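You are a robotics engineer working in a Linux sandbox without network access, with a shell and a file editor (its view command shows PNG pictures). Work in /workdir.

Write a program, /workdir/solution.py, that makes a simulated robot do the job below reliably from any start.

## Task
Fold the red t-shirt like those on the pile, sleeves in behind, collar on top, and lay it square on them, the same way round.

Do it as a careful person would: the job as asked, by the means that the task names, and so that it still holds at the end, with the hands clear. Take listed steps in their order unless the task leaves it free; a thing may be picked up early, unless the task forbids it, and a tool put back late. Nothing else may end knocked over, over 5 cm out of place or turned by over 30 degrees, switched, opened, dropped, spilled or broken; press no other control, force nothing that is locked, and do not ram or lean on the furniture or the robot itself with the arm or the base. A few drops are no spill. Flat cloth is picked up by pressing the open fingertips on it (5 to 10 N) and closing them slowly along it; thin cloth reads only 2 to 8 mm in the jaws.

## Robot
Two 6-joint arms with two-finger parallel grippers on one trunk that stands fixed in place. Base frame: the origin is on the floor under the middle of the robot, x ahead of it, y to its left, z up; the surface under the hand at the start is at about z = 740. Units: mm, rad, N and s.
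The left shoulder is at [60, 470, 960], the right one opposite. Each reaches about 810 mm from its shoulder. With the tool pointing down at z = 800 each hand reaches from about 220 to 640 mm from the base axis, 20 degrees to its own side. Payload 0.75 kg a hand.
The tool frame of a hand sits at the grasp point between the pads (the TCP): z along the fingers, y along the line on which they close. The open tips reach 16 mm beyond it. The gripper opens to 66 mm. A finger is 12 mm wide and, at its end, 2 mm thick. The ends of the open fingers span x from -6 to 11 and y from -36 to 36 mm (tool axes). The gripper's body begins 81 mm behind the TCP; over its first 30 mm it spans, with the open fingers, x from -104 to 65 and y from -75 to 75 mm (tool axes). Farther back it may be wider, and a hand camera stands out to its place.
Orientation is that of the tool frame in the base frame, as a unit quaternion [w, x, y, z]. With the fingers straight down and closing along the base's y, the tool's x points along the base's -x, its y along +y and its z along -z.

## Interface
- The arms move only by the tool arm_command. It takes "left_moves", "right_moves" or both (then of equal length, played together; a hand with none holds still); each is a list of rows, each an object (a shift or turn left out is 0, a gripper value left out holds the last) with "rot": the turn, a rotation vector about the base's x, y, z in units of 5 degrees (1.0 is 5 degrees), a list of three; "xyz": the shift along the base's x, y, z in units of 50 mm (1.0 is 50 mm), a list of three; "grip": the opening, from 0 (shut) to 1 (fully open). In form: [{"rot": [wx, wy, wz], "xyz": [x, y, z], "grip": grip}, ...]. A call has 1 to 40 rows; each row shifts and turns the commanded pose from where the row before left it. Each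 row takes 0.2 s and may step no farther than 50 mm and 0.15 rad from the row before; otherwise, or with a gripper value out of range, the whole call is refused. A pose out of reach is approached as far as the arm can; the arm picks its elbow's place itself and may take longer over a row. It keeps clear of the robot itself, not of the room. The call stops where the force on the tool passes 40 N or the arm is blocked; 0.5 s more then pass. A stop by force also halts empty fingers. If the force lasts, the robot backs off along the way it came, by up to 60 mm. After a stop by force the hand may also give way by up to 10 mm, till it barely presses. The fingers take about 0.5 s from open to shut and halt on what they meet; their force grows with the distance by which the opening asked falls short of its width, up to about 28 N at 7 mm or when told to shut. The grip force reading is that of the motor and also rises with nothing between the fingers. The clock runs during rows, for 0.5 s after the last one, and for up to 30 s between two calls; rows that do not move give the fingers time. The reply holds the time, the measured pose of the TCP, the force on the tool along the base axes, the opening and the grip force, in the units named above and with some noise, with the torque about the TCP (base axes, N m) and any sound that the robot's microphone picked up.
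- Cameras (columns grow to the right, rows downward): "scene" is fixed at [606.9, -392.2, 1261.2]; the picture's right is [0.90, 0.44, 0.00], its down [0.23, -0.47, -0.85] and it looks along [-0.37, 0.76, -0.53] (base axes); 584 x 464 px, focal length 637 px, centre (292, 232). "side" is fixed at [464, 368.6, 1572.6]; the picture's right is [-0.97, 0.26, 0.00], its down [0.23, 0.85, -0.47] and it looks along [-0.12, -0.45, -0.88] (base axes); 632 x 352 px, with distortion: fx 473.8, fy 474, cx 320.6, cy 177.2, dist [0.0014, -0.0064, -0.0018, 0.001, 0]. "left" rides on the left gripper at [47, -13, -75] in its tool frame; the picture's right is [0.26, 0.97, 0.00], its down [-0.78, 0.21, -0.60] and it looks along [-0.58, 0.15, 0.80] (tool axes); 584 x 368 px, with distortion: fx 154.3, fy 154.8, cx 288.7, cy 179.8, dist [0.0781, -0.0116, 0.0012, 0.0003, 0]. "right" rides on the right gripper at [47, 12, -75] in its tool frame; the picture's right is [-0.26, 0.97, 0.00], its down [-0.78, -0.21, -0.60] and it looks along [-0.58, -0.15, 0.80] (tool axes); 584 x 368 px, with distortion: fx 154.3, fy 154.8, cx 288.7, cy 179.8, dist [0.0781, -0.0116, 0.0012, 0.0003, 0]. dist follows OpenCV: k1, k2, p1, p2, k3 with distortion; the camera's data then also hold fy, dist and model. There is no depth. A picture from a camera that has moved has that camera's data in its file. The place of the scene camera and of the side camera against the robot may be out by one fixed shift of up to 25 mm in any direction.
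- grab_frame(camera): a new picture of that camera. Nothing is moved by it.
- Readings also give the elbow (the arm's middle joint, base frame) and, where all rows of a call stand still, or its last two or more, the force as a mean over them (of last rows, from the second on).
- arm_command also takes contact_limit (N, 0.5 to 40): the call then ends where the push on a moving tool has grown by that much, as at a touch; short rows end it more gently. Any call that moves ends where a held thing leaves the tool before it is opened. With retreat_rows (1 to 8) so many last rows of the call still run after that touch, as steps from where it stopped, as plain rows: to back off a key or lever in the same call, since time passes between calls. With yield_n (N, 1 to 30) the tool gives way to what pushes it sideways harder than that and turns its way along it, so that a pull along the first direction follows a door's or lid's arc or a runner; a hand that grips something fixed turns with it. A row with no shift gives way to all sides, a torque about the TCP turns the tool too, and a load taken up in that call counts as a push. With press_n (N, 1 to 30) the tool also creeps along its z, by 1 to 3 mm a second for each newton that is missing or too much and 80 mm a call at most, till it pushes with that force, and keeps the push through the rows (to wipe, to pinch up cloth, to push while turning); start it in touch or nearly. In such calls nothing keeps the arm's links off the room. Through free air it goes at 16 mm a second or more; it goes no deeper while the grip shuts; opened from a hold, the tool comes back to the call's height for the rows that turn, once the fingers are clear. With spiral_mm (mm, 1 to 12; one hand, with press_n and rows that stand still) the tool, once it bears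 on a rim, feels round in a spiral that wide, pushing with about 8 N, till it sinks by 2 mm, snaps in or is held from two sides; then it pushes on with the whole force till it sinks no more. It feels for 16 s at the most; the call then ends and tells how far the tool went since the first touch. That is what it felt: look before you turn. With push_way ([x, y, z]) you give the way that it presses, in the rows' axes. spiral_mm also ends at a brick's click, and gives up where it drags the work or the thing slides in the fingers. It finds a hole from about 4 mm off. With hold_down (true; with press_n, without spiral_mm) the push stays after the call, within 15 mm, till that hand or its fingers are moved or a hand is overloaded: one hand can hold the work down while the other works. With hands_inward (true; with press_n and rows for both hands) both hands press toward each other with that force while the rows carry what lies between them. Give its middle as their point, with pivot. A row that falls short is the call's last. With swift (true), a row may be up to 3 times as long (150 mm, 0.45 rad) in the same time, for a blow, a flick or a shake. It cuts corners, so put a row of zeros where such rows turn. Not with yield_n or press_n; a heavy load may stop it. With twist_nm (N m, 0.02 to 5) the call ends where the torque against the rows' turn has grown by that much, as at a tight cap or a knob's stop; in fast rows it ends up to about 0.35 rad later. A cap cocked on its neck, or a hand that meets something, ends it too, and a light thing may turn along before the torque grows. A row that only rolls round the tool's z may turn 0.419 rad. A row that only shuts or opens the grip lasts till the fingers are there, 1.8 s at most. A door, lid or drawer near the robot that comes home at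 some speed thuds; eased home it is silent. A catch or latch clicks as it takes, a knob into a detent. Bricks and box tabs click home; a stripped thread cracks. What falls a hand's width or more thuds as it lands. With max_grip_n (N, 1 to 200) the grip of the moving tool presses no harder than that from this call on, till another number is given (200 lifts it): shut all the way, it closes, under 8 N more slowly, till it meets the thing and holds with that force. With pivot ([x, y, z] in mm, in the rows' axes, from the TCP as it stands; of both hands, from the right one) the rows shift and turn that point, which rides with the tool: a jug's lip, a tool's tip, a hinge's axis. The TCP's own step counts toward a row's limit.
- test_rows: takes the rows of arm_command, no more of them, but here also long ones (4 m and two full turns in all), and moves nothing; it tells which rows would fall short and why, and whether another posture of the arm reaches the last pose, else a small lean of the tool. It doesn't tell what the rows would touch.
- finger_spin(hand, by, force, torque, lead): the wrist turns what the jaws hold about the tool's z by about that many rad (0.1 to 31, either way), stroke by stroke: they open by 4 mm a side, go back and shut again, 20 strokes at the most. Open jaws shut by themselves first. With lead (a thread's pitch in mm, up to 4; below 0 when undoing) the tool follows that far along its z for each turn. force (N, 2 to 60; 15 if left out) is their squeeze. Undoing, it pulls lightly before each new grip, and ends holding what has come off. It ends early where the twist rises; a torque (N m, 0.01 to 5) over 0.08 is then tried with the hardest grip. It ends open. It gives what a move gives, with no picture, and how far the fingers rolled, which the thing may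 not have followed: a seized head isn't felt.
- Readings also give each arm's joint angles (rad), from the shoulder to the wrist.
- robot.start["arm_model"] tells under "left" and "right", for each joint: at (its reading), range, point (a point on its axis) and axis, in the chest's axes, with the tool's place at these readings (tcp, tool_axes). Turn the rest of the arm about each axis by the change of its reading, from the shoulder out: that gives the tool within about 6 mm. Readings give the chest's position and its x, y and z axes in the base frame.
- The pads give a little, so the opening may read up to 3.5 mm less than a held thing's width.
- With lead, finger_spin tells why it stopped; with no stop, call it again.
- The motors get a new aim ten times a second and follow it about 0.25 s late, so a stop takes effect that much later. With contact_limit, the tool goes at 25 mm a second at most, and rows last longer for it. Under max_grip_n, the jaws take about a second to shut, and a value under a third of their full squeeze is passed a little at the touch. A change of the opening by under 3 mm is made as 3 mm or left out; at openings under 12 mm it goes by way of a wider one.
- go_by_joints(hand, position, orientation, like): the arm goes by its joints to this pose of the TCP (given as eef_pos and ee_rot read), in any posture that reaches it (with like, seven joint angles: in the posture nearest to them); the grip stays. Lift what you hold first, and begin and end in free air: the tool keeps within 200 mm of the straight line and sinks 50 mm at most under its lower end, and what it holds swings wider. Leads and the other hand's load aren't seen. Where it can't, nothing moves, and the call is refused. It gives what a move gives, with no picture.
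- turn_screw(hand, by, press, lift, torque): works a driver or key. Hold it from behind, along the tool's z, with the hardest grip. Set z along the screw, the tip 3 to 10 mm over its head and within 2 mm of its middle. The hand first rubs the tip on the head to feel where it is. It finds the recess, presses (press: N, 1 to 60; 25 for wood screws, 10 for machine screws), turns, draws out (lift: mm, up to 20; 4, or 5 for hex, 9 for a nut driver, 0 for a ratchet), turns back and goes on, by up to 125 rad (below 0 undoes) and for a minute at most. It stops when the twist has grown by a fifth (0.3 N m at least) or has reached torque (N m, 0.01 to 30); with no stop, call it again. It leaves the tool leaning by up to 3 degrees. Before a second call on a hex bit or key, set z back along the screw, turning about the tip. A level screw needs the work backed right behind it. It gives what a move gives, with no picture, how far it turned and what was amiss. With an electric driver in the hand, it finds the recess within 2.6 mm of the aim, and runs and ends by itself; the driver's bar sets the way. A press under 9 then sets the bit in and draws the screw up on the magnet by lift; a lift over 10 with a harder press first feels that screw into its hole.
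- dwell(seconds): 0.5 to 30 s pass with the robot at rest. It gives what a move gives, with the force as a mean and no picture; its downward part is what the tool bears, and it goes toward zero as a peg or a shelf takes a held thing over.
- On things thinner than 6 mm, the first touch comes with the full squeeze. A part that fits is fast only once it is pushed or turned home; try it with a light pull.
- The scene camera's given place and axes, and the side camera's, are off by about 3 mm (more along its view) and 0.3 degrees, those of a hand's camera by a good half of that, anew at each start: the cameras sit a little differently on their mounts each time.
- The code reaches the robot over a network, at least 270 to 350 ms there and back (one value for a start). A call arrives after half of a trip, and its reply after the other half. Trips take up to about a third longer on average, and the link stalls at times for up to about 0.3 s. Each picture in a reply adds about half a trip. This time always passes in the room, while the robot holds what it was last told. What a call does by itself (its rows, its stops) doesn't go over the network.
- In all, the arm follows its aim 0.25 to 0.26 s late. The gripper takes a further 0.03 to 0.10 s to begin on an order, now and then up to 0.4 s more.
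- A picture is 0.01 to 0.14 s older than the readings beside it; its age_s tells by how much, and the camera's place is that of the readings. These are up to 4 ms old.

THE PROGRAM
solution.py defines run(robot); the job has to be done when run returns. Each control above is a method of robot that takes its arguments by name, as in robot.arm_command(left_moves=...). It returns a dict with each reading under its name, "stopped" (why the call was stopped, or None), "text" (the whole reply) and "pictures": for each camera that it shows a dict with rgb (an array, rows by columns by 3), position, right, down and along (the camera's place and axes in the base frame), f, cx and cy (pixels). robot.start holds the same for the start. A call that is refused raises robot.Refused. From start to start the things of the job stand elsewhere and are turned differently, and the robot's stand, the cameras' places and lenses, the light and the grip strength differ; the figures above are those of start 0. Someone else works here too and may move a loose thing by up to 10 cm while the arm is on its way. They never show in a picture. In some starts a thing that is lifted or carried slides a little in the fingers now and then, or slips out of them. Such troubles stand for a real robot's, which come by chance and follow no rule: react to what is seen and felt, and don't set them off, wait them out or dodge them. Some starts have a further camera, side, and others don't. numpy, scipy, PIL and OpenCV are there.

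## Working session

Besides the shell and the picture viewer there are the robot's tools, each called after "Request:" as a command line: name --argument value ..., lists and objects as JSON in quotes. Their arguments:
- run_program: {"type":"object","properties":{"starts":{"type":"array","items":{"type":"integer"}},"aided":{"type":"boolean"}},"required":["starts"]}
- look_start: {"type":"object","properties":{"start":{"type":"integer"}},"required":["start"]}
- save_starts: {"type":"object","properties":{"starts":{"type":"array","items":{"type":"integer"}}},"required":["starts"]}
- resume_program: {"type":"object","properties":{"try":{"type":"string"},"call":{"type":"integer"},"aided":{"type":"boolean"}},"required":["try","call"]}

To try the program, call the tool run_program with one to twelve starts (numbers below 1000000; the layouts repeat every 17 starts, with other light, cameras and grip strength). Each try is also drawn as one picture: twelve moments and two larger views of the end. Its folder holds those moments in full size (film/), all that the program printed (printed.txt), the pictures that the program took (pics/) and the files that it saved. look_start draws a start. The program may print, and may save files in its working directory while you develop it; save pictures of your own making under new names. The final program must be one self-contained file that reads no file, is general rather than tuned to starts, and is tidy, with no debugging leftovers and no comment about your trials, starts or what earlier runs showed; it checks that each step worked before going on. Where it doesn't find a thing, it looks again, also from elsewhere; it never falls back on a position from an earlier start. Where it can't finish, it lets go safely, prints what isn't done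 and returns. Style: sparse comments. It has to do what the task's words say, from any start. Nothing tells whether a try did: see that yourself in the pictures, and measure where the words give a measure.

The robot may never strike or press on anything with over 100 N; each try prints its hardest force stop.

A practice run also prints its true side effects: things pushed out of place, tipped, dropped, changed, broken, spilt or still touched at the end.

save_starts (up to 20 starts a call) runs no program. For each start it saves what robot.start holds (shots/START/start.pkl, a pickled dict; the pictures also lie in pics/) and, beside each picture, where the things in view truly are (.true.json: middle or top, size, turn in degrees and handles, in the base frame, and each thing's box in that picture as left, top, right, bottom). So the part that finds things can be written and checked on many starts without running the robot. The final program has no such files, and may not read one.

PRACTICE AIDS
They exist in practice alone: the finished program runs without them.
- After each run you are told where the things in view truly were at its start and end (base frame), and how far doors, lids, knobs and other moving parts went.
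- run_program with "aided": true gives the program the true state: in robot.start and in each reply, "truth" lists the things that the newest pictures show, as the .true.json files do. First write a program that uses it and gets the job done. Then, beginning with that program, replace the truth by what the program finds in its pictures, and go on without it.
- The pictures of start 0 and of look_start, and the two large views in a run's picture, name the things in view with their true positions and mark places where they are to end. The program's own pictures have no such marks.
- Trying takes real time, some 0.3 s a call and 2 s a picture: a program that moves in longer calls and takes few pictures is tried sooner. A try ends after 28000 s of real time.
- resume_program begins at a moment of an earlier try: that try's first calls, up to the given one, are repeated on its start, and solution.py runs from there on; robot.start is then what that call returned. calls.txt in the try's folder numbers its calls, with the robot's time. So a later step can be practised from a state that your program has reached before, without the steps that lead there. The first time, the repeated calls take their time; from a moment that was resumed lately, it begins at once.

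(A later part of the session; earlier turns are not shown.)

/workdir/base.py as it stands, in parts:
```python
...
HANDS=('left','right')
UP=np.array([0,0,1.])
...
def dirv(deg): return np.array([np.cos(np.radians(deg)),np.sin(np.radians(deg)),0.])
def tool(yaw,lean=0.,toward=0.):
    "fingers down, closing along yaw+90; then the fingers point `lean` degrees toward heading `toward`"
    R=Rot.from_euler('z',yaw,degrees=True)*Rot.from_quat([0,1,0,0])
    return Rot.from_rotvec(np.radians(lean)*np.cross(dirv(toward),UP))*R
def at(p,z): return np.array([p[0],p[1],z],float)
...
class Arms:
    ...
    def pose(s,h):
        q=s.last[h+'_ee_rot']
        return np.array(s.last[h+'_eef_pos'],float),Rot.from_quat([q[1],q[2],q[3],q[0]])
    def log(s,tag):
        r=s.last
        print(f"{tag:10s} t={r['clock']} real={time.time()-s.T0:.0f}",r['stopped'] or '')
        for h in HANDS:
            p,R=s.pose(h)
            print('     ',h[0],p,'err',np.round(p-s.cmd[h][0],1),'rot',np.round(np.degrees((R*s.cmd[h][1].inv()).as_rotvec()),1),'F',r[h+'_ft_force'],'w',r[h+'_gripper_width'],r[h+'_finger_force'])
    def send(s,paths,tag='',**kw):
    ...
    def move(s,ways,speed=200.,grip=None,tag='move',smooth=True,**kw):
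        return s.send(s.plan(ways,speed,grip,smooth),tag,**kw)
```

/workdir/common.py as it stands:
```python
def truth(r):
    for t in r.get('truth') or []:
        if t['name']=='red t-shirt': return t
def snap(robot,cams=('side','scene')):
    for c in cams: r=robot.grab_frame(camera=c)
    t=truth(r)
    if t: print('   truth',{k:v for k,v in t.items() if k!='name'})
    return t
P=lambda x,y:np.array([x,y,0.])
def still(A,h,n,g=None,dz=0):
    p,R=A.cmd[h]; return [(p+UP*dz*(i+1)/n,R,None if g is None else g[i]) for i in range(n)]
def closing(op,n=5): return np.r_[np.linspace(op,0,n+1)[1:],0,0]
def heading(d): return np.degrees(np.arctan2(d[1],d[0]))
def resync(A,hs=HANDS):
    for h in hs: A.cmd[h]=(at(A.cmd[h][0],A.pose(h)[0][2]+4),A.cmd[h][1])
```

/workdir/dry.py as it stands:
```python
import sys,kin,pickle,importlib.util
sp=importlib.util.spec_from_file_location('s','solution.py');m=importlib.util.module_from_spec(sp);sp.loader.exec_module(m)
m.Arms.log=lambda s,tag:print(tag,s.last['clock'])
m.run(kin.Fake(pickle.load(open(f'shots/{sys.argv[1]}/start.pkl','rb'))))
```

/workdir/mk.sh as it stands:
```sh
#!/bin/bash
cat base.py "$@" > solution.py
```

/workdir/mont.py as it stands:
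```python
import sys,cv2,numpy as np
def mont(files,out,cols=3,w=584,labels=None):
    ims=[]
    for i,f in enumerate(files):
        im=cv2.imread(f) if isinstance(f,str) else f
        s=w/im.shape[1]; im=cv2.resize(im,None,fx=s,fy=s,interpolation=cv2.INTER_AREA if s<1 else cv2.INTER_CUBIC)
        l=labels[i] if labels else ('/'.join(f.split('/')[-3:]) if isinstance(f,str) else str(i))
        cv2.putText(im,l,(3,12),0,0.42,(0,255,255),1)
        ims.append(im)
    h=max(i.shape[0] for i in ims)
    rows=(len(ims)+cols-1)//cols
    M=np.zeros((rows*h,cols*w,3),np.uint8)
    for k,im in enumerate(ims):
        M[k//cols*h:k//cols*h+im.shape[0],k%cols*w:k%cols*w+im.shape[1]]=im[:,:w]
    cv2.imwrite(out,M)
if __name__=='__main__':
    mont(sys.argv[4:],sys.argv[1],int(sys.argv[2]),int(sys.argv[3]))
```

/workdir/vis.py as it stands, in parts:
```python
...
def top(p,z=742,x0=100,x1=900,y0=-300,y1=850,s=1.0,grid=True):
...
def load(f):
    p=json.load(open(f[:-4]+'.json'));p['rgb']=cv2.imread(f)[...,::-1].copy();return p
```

```bash
cd /workdir; ls runs/004_start11/pics | grep png | tr '\n' ' '; python3 mont.py v/a.png 3 632 $(ls runs/004_start11/pics/*side.png | tail -6) $(ls runs/004_start7/pics/*side.png | tail -3);  python3 mont.py v/b.png 4 470 $(for s in 7 11 16; do ls runs/004_start$s/pics/*{left,right}.png | sort| sed -n 3,6p; done); for s in 7 11 16; do grep -v truth runs/004_start$s/printed.txt | head -31 | cut -c1-110 | grep -A2 -E 'press|close|slide|lift' | grep -v '^--'; done
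```

```text
000_left.png 000_right.png 000_scene.png 000_side.png 004_left.png 006_left.png 009_side.png 010_scene.png 013_right.png 016_right.png 018_side.png 019_scene.png 021_side.png 022_scene.png 024_side.png 025_scene.png 027_side.png 028_scene.png 031_side.png 032_scene.png 033_left.png 034_right.png press      t=6.0 real=15 
      l [687.  276.3 759.8] err [0.5 0.7 9.8] rot [ 0.  -1.  -0.1] F [-1.7, 0.8, 8.2] w 35.9 0.0
      r [297.   -9.2 759.4] err [-0.2 -1.1  9.4] rot [ 1.  -0.4 -0.1] F [-1.1, -0.7, 9.0] w 40.2 0.1
close      t=9.7 real=45 
      l [687.2 274.3 759.9] err [ 0.7 -1.3 10.9] rot [-0.1 -1.3 -0.5] F [0.5, -0.8, 9.4] w 2.7 32.0
      r [297.2  -9.1 759.5] err [ 0.  -1.  10.5] rot [ 1.  -0.4 -0.2] F [1.9, 4.8, 5.9] w 39.4 0.0
slide      t=13.1 real=69 
      l [680.4 275.3 760.3] err [ -6.1  -0.3 -14.7] rot [ 0.6  0.8 -0.2] F [5.3, -3.0, -0.5] w 2.7 32.2
      r [ 349.1 -155.3  844.2] err [-4.3 -8.1 -5.8] rot [-0.7  1.7 -0.1] F [0.8, 0.0, -3.4] w 39.4 0.1
press      t=19.5 real=109 
      l [679.7 275.8 760.5] err [-6.8  0.2 -3.8] rot [ 0.6  0.9 -0.2] F [3.2, -2.2, -1.5] w 2.7 32.0
      r [302.   78.9 760.3] err [ 1.5 -2.1 10.3] rot [ 1.  -0.3  0.2] F [-1.3, -4.1, 8.1] w 36.7 0.2
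close      t=23.2 real=137 
      l [679.6 276.  760.9] err [-6.9  0.4 -3.4] rot [ 0.7  0.9 -0.1] F [2.8, -1.9, -1.3] w 2.7 32.2
      r [301.9  79.4 760.1] err [ 1.4 -1.6 11.1] rot [ 1.  -0.3  0.1] F [0.4, 0.3, 5.3] w 3.1 33.3
lift       t=25.5 real=153 
      l [675.9 277.7 809.1] err [-10.6   2.1 -20.9] rot [1.3 2.6 0.1] F [0.6, -1.5, -3.7] w 2.7 32.1
      r [299.6  72.5 811.9] err [ -0.9  -8.5 -18.1] rot [-2.   1.   0.1] F [-0.2, -1.9, -3.1] w 3.1 33.2
press      t=5.2 real=10 
      l [692.5 275.2 759.4] err [ 6.  -0.4 24.4] rot [-0.3 -2.4 -0. ] F [-8.1, 3.3, 16.4] w 35.6 0.1
      r [298.7  -5.8 756.5] err [ 1.5  2.3 21.5] rot [ 1.9 -0.9 -0.3] F [-1.8, -3.0, 19.4] w 39.8 1.3
close      t=8.3 real=34 
      l [694.  270.8 758.5] err [ 7.5 -4.8 25.5] rot [-0.6 -3.4 -0.6] F [1.2, -3.0, 16.8] w 1.8 31.5
      r [298.9  -5.4 756.5] err [ 1.7  2.7 23.5] rot [ 2.  -1.  -0.3] F [-2.6, -7.7, 19.4] w 40.0 0.7
slide      t=11.9 real=60 
      l [680.7 275.6 759.9] err [ -5.8   0.  -15.1] rot [ 0.5  0.5 -0.3] F [5.4, -3.2, 0.2] w 1.8 31.1
      r [ 345.9 -152.7  839.2] err [ -7.5  -5.5 -10.8] rot [-0.6  1.7  0.1] F [-1.4, -0.9, -3.2] w 39.4 0.0
press      t=17.0 real=90 
      l [680.5 276.8 760.1] err [ -6.    1.2 -14.9] rot [ 0.6  0.6 -0.2] F [4.5, -1.6, -1.2] w 1.8 30.5
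      r [303.2  81.4 756.3] err [ 0.  -0.8 21.3] rot [ 1.4 -0.  -0.1] F [2.9, 5.4, 14.6] w 36.7 1.7
close      t=24.9 real=142 
      l [680.1 277.3 760.5] err [ -6.4   1.7 -14.5] rot [ 0.6  0.6 -0.1] F [2.1, -0.8, -1.0] w 1.8 31.0
      r [304.2  81.7 755.8] err [ 1.  -0.5 22.8] rot [ 1.9 -0.4 -0.1] F [0.8, -1.2, 14.1] w 6.7 3.8
lift       t=27.4 real=159 
      l [676.1 279.  797.2] err [-10.4   3.4 -32.8] rot [ 1.2  2.1 -0.1] F [1.4, -1.7, -3.1] w 1.8 30.7
      r [298.9  71.9 812.4] err [ -4.3 -10.3 -17.6] rot [-1.9  1.2 -0.1] F [0.4, -2.1, -3.0] w 3.4 30.8
press      t=6.0 real=15 
      l [685.1 277.4 757.7] err [-1.4  1.8  7.7] rot [ 0.1 -1.   0. ] F [-5.4, 3.5, 7.4] w 25.8 0.0
      r [296.7 -10.7 757.7] err [-0.5 -2.6  7.7] rot [ 0.7 -0.2 -0. ] F [-1.9, -2.4, 7.6] w 40.0 0.3
close      t=14.1 real=77 
      l [685.7 274.6 756.5] err [-0.8 -1.   7.5] rot [ 0.1 -0.9 -0.5] F [-6.0, 1.7, 6.9] w 0.0 24.0
      r [296.6  -9.7 757.8] err [-0.6 -1.6  8.8] rot [ 0.8 -0.4  0.1] F [-0.4, 0.2, 7.5] w 39.1 0.1
slide      t=17.7 real=97 
      l [679.3 275.9 756.9] err [ -7.2   0.3 -18.1] rot [ 0.6  0.8 -0.2] F [8.2, -4.1, -0.8] w 0.0 24.7
      r [ 347.6 -152.7  839.2] err [ -5.8  -5.5 -10.8] rot [-0.7  1.6 -0.1] F [-0.6, -0.1, -3.3] w 39.1 0.1
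press      t=24.4 real=138 
      l [678.8 277.1 757.7] err [-7.7  1.5 -3.2] rot [ 0.7  1.  -0.1] F [2.5, -0.6, -2.4] w 0.0 24.3
      r [298.8  72.4 758.1] err [-0.5 -2.9  8.1] rot [ 0.8 -0.1 -0.1] F [-1.8, -4.5, 6.2] w 26.2 0.2
close      t=28.7 real=168 
      l [678.7 277.6 758.1] err [-7.8  2.  -2.8] rot [ 0.7  1.  -0.1] F [2.3, -1.1, -2.4] w 0.0 24.1
      r [298.4  74.2 757.5] err [-0.9 -1.1  8.5] rot [ 1.1 -0.   0. ] F [2.4, 4.8, 8.5] w 2.9 30.8
lift       t=31.4 real=187 
      l [676.8 278.7 813.6] err [ -9.7   3.1 -16.4] rot [ 1.3  2.3 -0.1] F [-0.3, -0.4, -2.4] w 0.0 23.9
      r [294.9  66.3 811. ] err [ -4.4  -9.  -19. ] rot [-1.9  1.1  0.1] F [0.2, -0.7, -2.7] w 2.9 31.5
```

View /workdir/v/a.png

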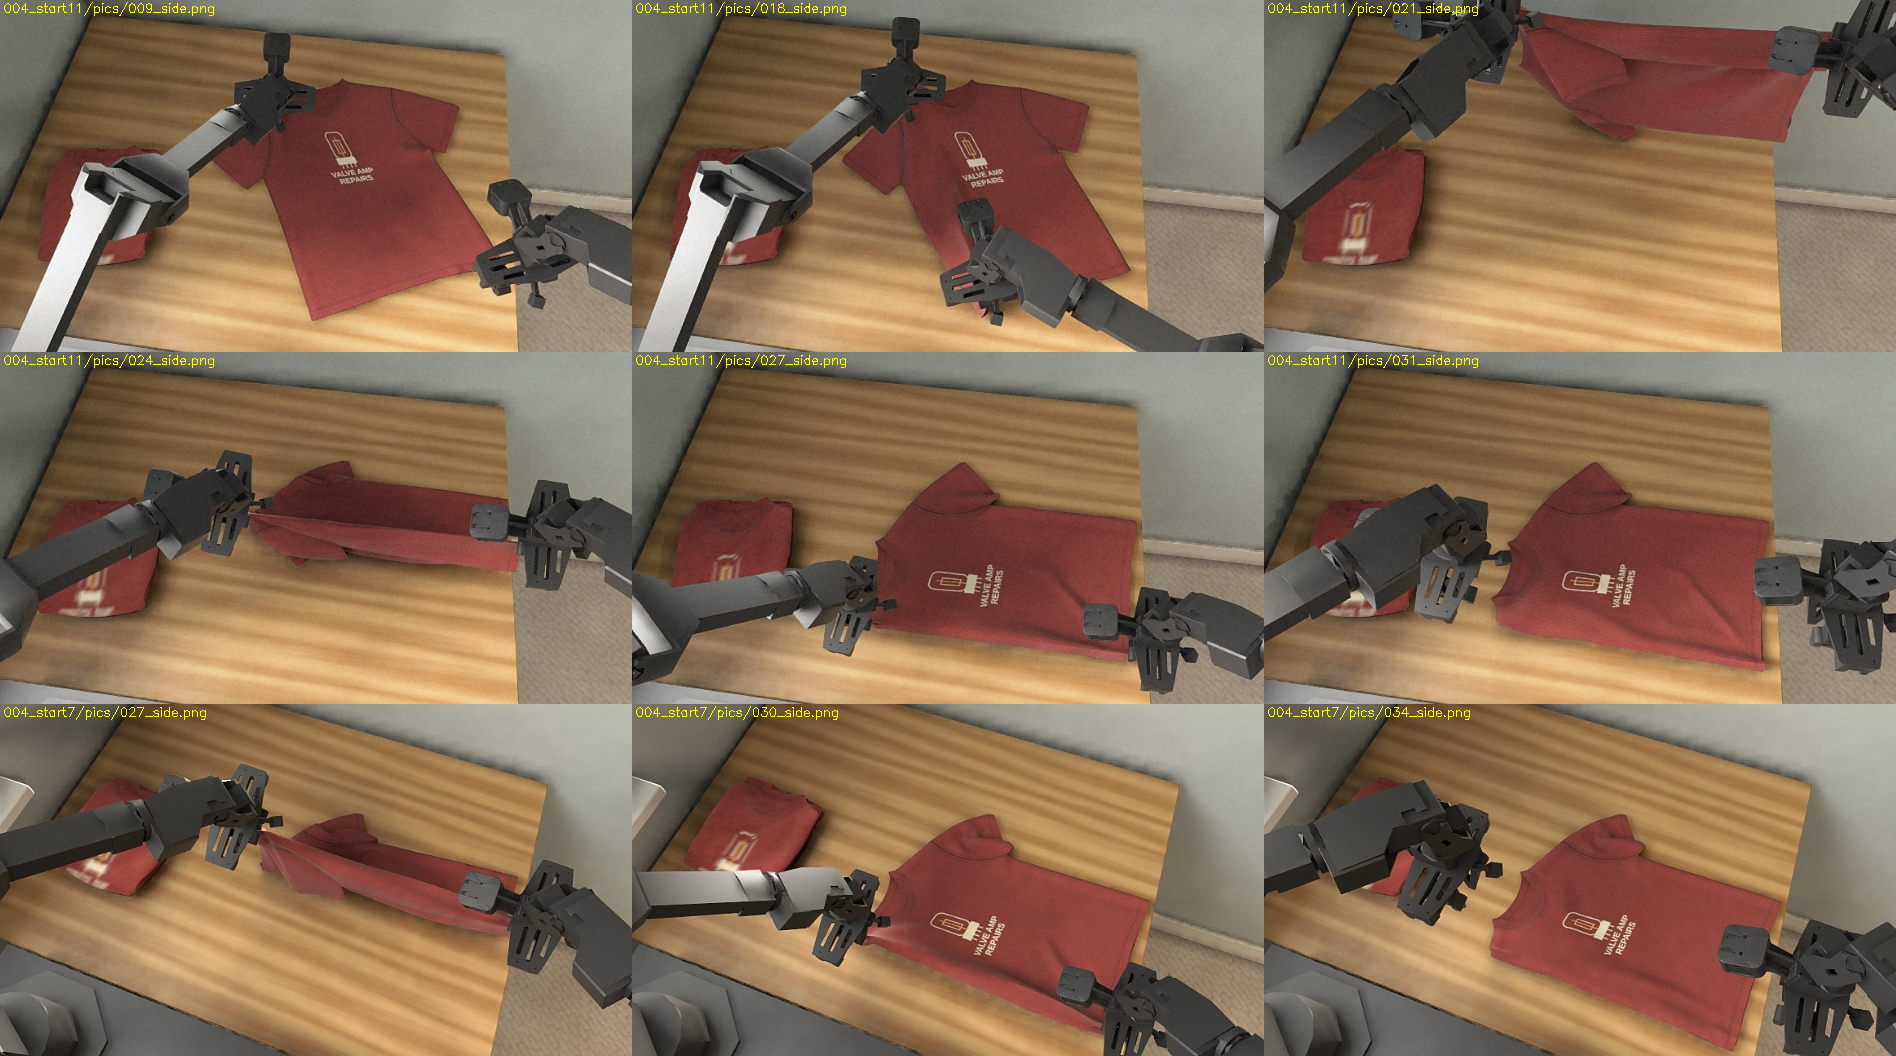

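View /workdir/v/b.png

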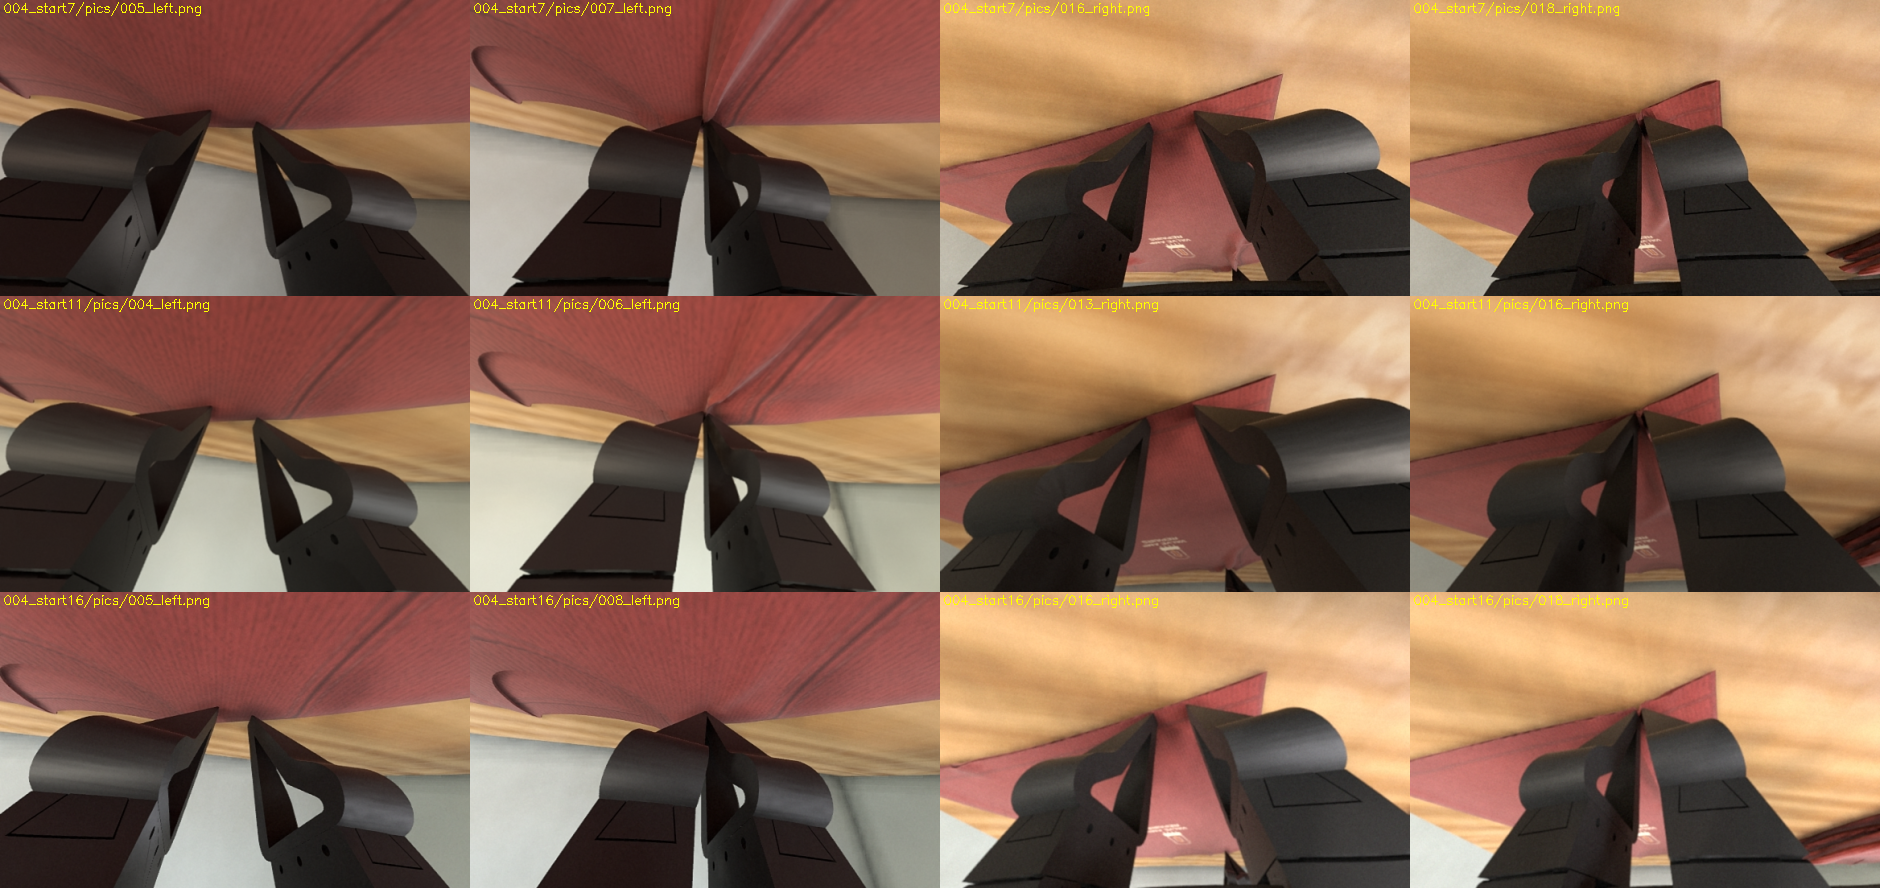

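```bash
cd /workdir; python3 -c "
from vis import *
from mont import mont
ims=[top(load(f),x0=180,x1=780,y0=-250,y1=450,s=.8) for f in ['runs/004_start11/pics/031_side.png','runs/004_start7/pics/034_side.png']]
ims+=[cv2.imread('runs/004_start11/pics/032_scene.png'),cv2.imread('runs/004_start7/pics/035_scene.png')]
mont(ims,'v/a.png',2,800)
"
```

```text
(no output)
```

View /workdir/v/a.png

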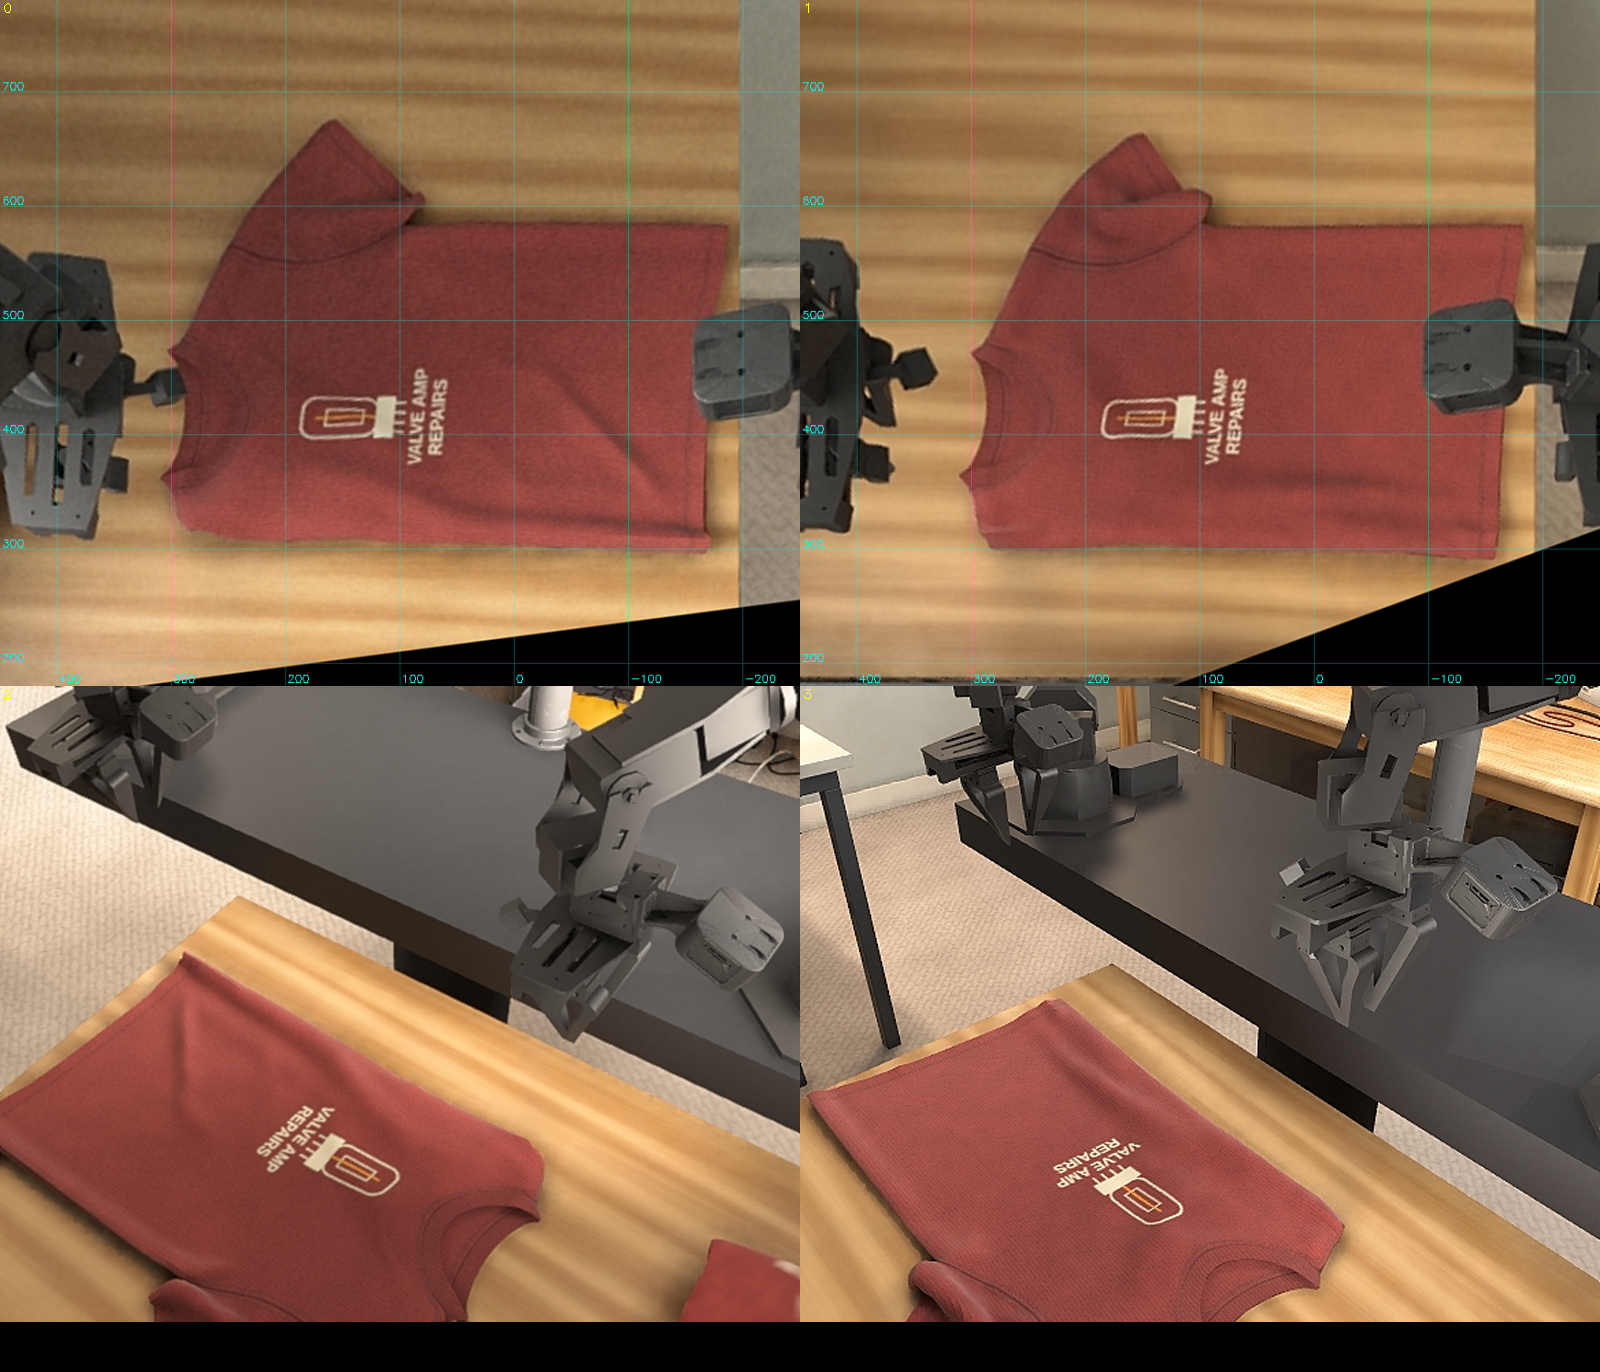

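```bash
cd /workdir; python3 - <<'E'
s=open('base.py').read()
s=s.replace("""        print(f"{tag:10s}""","""        LOG(f"{tag:10s}""").replace("""            print('     ',h[0]""","""            LOG('     ',h[0]""")
s=s.replace("HANDS=(","def LOG(*a):\n    with open('log.txt','a') as f: print(*a,file=f)\nHANDS=(")
open('base.py','w').write(s)
s=open('common.py').read()
s=s.replace("print('   truth'","LOG('   truth'")
s+='''
STARTX={452:0,339:1,375:2,387:3,386:5,404:7,349:8,382:9,446:11,422:12,354:13,447:14,352:15,431:16}
def startno(robot):
    x,y,z=robot.start['left_eef_pos']
    if int(x)==364: return 4 if y<300 else 6
    if int(x)==452 and y<350: return 10
    return STARTX.get(int(x),-1)
def fix(A,hs,goal,tag='fix',**kw):
    "move so that the measured TCP gets to goal, assuming the present lag stays"
    A.move({h:[(goal[h][0]+A.cmd[h][0]-A.pose(h)[0],goal[h][1])] for h in hs},tag=tag,**kw)
'''
open('common.py','w').write(s)
E
cat > e2.py <<'E'
def run(robot):
    A=Arms(robot)
    n=startno(robot)
    V={7:dict(op=.65,h1=190,h2=185,one=1.),11:dict(op=.65,h1=220,h2=200,one=1.),16:dict(op=.8,h1=190,h2=170,one=.7),
       6:dict(op=.65,h1=160,h2=160,one=1.),12:dict(op=.8,h1=220,h2=200,one=.7),13:dict(op=.65,h1=190,h2=185,one=.7)}[n]
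    op=V['op'];W=105
    pile=[t for t in robot.start['truth'] if t['name'].startswith('folded') and t['centre'][2]>765]
    pile=pile[0] if pile else dict(centre=[540,560,771],yaw=-85)
    O=np.array([258,86.5,0]);ang=10.1;u=dirv(ang);v=dirv(ang+90);C=O+245*u
    def sp(c,a): return {'left':c+120*dirv(a)+105*dirv(a+90),'right':c-195*dirv(a)-75*dirv(a+90)}
    g=sp(C,ang)
    A.move({h:[(at(g[h],830),tool(ang))] for h in HANDS},240,grip=.8)
    A.move({h:[(at(g[h],750),tool(ang))] for h in HANDS},200,tag='press')
    path=[(C+t*(P(440,80)-C)+np.sin(np.pi*t)*P(15,8),ang+t*(90-ang)) for t in np.linspace(0,1,9)[1:]]
    A.move({h:[(at(sp(c,a)[h],750),tool(a)) for c,a in path] for h in HANDS},130,tag='slide')
    A.move({h:[(A.cmd[h][0]+UP*70,A.cmd[h][1])] for h in HANDS},200,tag='up')
    t=snap(robot)
    c=np.array(t['own_corners']) if t else np.array([[258,-165,0],[622,-165,0],[715,221,0],[165,221,0.]])
    O=at((c[0]+c[1])/2,0);ang=heading(c[2:].mean(0)-O);u=dirv(ang);v=dirv(ang+90)
    def pinch(g,R,op):
        hs=list(g)
        A.move({h:[(at(g[h],820),R[h])] for h in hs},240,grip=op)
        A.move({h:[(at(g[h],750),R[h])] for h in hs},200,tag='press')
        A.send({h:still(A,h,7,closing(op),-1) for h in hs},'close',press_n=6,push_way=[0,0,-1])
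    def fold(g,out,h,back,over):
        R={k:tool(ang) for k in HANDS}
        pinch(g,R,op)
        snap(robot,('left','right'))
        T={'left':4*u,'right':-4*u}
        W_=lambda s,z:{k:(at(g[k]+T[k]+s*out,758+z),R[k]) for k in HANDS}
        def go(ws,spd,tag): A.move({k:[w[k] for w in ws] for k in HANDS},spd,tag=tag)
        go([W_(-back*.08,h*.35),W_(-back*.4,h*.8),W_(-back,h+10)],200,'peel')
        snap(robot)
        go([W_(-back*.6,h*.55),W_(-back*.25+over*.3,h*.22)],160,'lay')
        fix(A,HANDS,W_(over,14),speed=120)
        snap(robot)
        A.send({k:still(A,k,3,[.2,.4,.4],1) for k in HANDS},'open')
        go([W_(over,90)],240,'up')
        return snap(robot)
    fold({'left':O+450*u+W*v,'right':O+20*u+W*v},v,V['h1'],V['h1']*.85,15)
    O=O+10*v
    fold({'left':O+450*u-W*v,'right':O+20*u-W*v},-v,V['h2'],140,5)
    A.move({'right':[(np.array([330,-330,950.]),tool(60))],'left':[(np.array([400,420,1000.]),tool(80))]},240)
    snap(robot)
    g=O+243*u
    pinch({'left':g},{'left':tool(ang-90)},V['one'])
    snap(robot,('left','side'))
    A.move({'left':[(at(g,900),tool(ang-90))]},150,tag='lift');snap(robot)
    A.move({'left':[(at(g+P(0,60),1070),tool(ang-90,10,70))]},150,tag='lift');snap(robot)
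    pa=pile['yaw']+90;pc=at(pile['centre'],0);pu=dirv(pa)
    A.move({'left':[(at((g+pc)/2+P(30,0),1080),tool(-45)),(at(pc+105*pu,1070),tool(pa-90,30,pa))]},180,tag='carry');snap(robot)
    A.move({'left':[(at(pc+100*pu,1030),tool(pa-90,30,pa)),(at(pc+10*pu,930),tool(pa-90,15,pa))]},150,tag='lay');snap(robot)
    A.move({'left':[(at(pc-60*pu,860),tool(pa-90,5,pa))]},150,tag='lay')
    fix(A,['left'],{'left':(at(pc-110*pu,820),tool(pa-90))},speed=120);snap(robot)
    A.send({'left':still(A,'left',3,[.2,.4,.4],1)},'open')
    A.move({'left':[(A.cmd['left'][0]+UP*100,A.cmd['left'][1]),(at(pc-100*pu,1050),tool(0,15,0))]},240,tag='up')
    snap(robot,('left',))
    A.move({'left':[(np.array([350,200,1050.]),tool(0))]},240,tag='away')
    snap(robot)
E
./mk.sh common.py e2.py; sed -i "s/m.run(kin.Fake(pickle.load(open(f'shots\/{sys.argv\[1\]}\/start.pkl','rb'))))/st=pickle.load(open(f'shots\/{sys.argv[1]}\/start.pkl','rb'));st['truth']=[]\nm.run(kin.Fake(st))/" dry.py; python3 dry.py 11 | grep -B1 -A2 '!!!' ;python3 dry.py 11 | tail -1
```

```text
away 76.0
```

Request:
run_program --starts '[7,11,16,6,12,13]' --aided true

```text
start 7: the program ran to its end; ended at 113 s after 68 calls; force stops 0; side effects: none; picture: runs/005_start7/film.png
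truly, at the start (base frame, mm): red t-shirt middle [514.0, 132.0, 742.0], its own corners (two of the hem, then the upper outer ends) [[226.0, 266.0, 742.0], [290.0, -93.0, 743.0], [687.0, -117.0, 743.0], [591.0, 424.0, 743.0]], the middle of its top edge [735.0, 170.0, 742.0], 100% lying open; folded red t-shirt middle [450.0, 574.0, 771.0], turned -92.0 degrees; folded red t-shirt middle [459.0, 576.0, 750.0], turned -94.0 degrees
truly, at the end (base frame, mm): red t-shirt middle [468.0, 575.0, 805.0], its own corners (two of the hem, then the upper outer ends) [[493.0, 608.0, 783.0], [501.0, 527.0, 790.0], [570.0, 531.0, 785.0], [549.0, 608.0, 789.0]], the middle of its top edge [553.0, 595.0, 784.0], 24% lying open

start 11: the program ran to its end; ended at 109 s after 68 calls; force stops 0; side effects: none; picture: runs/005_start11/film.png
truly, at the start (base frame, mm): red t-shirt middle [514.0, 132.0, 742.0], its own corners (two of the hem, then the upper outer ends) [[226.0, 266.0, 742.0], [290.0, -93.0, 743.0], [687.0, -117.0, 743.0], [591.0, 424.0, 743.0]], the middle of its top edge [735.0, 170.0, 742.0], 100% lying open; folded red t-shirt middle [417.0, 552.0, 771.0], turned -80.0 degrees; folded red t-shirt middle [428.0, 565.0, 750.0], turned -83.0 degrees
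truly, at the end (base frame, mm): red t-shirt middle [447.0, 555.0, 801.0], its own corners (two of the hem, then the upper outer ends) [[461.0, 661.0, 783.0], [476.0, 508.0, 783.0], [549.0, 532.0, 755.0], [487.0, 606.0, 782.0]], the middle of its top edge [541.0, 573.0, 773.0], 26% lying open

start 16: the program ran to its end; ended at 119 s after 68 calls; force stops 0; side effects: none; picture: runs/005_start16/film.png
truly, at the start (base frame, mm): red t-shirt middle [514.0, 132.0, 742.0], its own corners (two of the hem, then the upper outer ends) [[226.0, 266.0, 742.0], [290.0, -93.0, 743.0], [687.0, -117.0, 743.0], [591.0, 424.0, 743.0]], the middle of its top edge [735.0, 170.0, 742.0], 100% lying open; folded red t-shirt middle [500.0, 564.0, 771.0], turned -94.0 degrees; folded red t-shirt middle [509.0, 563.0, 750.0], turned -96.0 degrees
truly, at the end (base frame, mm): red t-shirt middle [523.0, 562.0, 803.0], its own corners (two of the hem, then the upper outer ends) [[559.0, 663.0, 783.0], [528.0, 540.0, 783.0], [595.0, 471.0, 783.0], [609.0, 592.0, 782.0]], the middle of its top edge [619.0, 555.0, 785.0], 23% lying open

start 6: the program ran to its end; ended at 103 s after 68 calls; force stops 0; side effects: none; picture: runs/005_start6/film.png
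truly, at the start (base frame, mm): red t-shirt middle [514.0, 132.0, 742.0], its own corners (two of the hem, then the upper outer ends) [[226.0, 266.0, 742.0], [290.0, -93.0, 743.0], [687.0, -117.0, 743.0], [591.0, 424.0, 743.0]], the middle of its top edge [735.0, 170.0, 742.0], 100% lying open; folded red t-shirt middle [401.0, 537.0, 771.0], turned -71.0 degrees; folded red t-shirt middle [410.0, 549.0, 750.0], turned -74.0 degrees
truly, at the end (base frame, mm): red t-shirt middle [421.0, 553.0, 806.0], its own corners (two of the hem, then the upper outer ends) [[416.0, 603.0, 783.0], [457.0, 502.0, 783.0], [544.0, 531.0, 766.0], [491.0, 670.0, 758.0]], the middle of its top edge [471.0, 586.0, 783.0], 23% lying open; folded red t-shirt middle [401.0, 536.0, 771.0], turned -71.0 degrees

start 12: the program ran to its end; ended at 121 s after 68 calls; force stops 0; side effects: none; picture: runs/005_start12/film.png
truly, at the start (base frame, mm): red t-shirt middle [514.0, 132.0, 742.0], its own corners (two of the hem, then the upper outer ends) [[226.0, 266.0, 742.0], [290.0, -93.0, 743.0], [687.0, -117.0, 743.0], [591.0, 424.0, 743.0]], the middle of its top edge [735.0, 170.0, 742.0], 100% lying open; folded red t-shirt middle [533.0, 557.0, 771.0], turned -81.0 degrees; folded red t-shirt middle [545.0, 569.0, 750.0], turned -84.0 degrees
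truly, at the end (base frame, mm): red t-shirt middle [557.0, 559.0, 803.0], its own corners (two of the hem, then the upper outer ends) [[590.0, 607.0, 783.0], [596.0, 508.0, 783.0], [679.0, 534.0, 770.0], [648.0, 631.0, 768.0]], the middle of its top edge [632.0, 585.0, 786.0], 26% lying open

start 13: the program ran to its end; ended at 113 s after 68 calls; force stops 0; side effects: none; picture: runs/005_start13/film.png
truly, at the start (base frame, mm): red t-shirt middle [514.0, 132.0, 742.0], its own corners (two of the hem, then the upper outer ends) [[226.0, 266.0, 742.0], [290.0, -93.0, 743.0], [687.0, -117.0, 743.0], [591.0, 424.0, 743.0]], the middle of its top edge [735.0, 170.0, 742.0], 100% lying open
truly, at the end (base frame, mm): red t-shirt middle [562.0, 559.0, 800.0], its own corners (two of the hem, then the upper outer ends) [[582.0, 613.0, 784.0], [555.0, 526.0, 783.0], [653.0, 505.0, 741.0], [647.0, 582.0, 757.0]], the middle of its top edge [632.0, 570.0, 774.0], 22% lying open
```

```bash
cd /workdir; ls runs runs/005_start11
```

```text
runs:
002_start13
003_start6
004_start11
004_start16
004_start7
005_start11
005_start12
005_start13
005_start16
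005_start6
005_start7

runs/005_start11:
calls.txt
film
film.png
log.txt
pics
printed.txt
solution.py
```

```bash
cd /workdir; python3 mont.py v/a.png 4 480 $(ls runs/005_start11/pics/*side.png | tail -n +2); grep -h real= runs/005_start*/log.txt | grep away
cat > tops.py <<'E'
import sys,glob
from vis import *
from mont import mont
# tops.py out cols width z x0 x1 y0 y1 files...
o,cols,w,z,x0,x1,y0,y1=sys.argv[1],int(sys.argv[2]),int(sys.argv[3]),*map(float,sys.argv[4:9])
fs=sys.argv[9:]
mont([top(load(f),z,x0,x1,y0,y1,(y1-y0)/w) for f in fs],o,cols,w,labels=[f.split('/')[-3]+' '+f.split('/')[-1][:-4] for f in fs])
E
python3 tops.py v/b.png 3 500 800 250 720 370 760 $(for s in 7 11 16 6 12 13; do ls runs/005_start$s/pics/*side.png | tail -1; done)
```

```text
away       t=107.4 real=891 
away       t=119.4 real=943 
away       t=111.3 real=902 
away       t=117.2 real=866 
away       t=102.2 real=824 
away       t=111.6 real=878 
```

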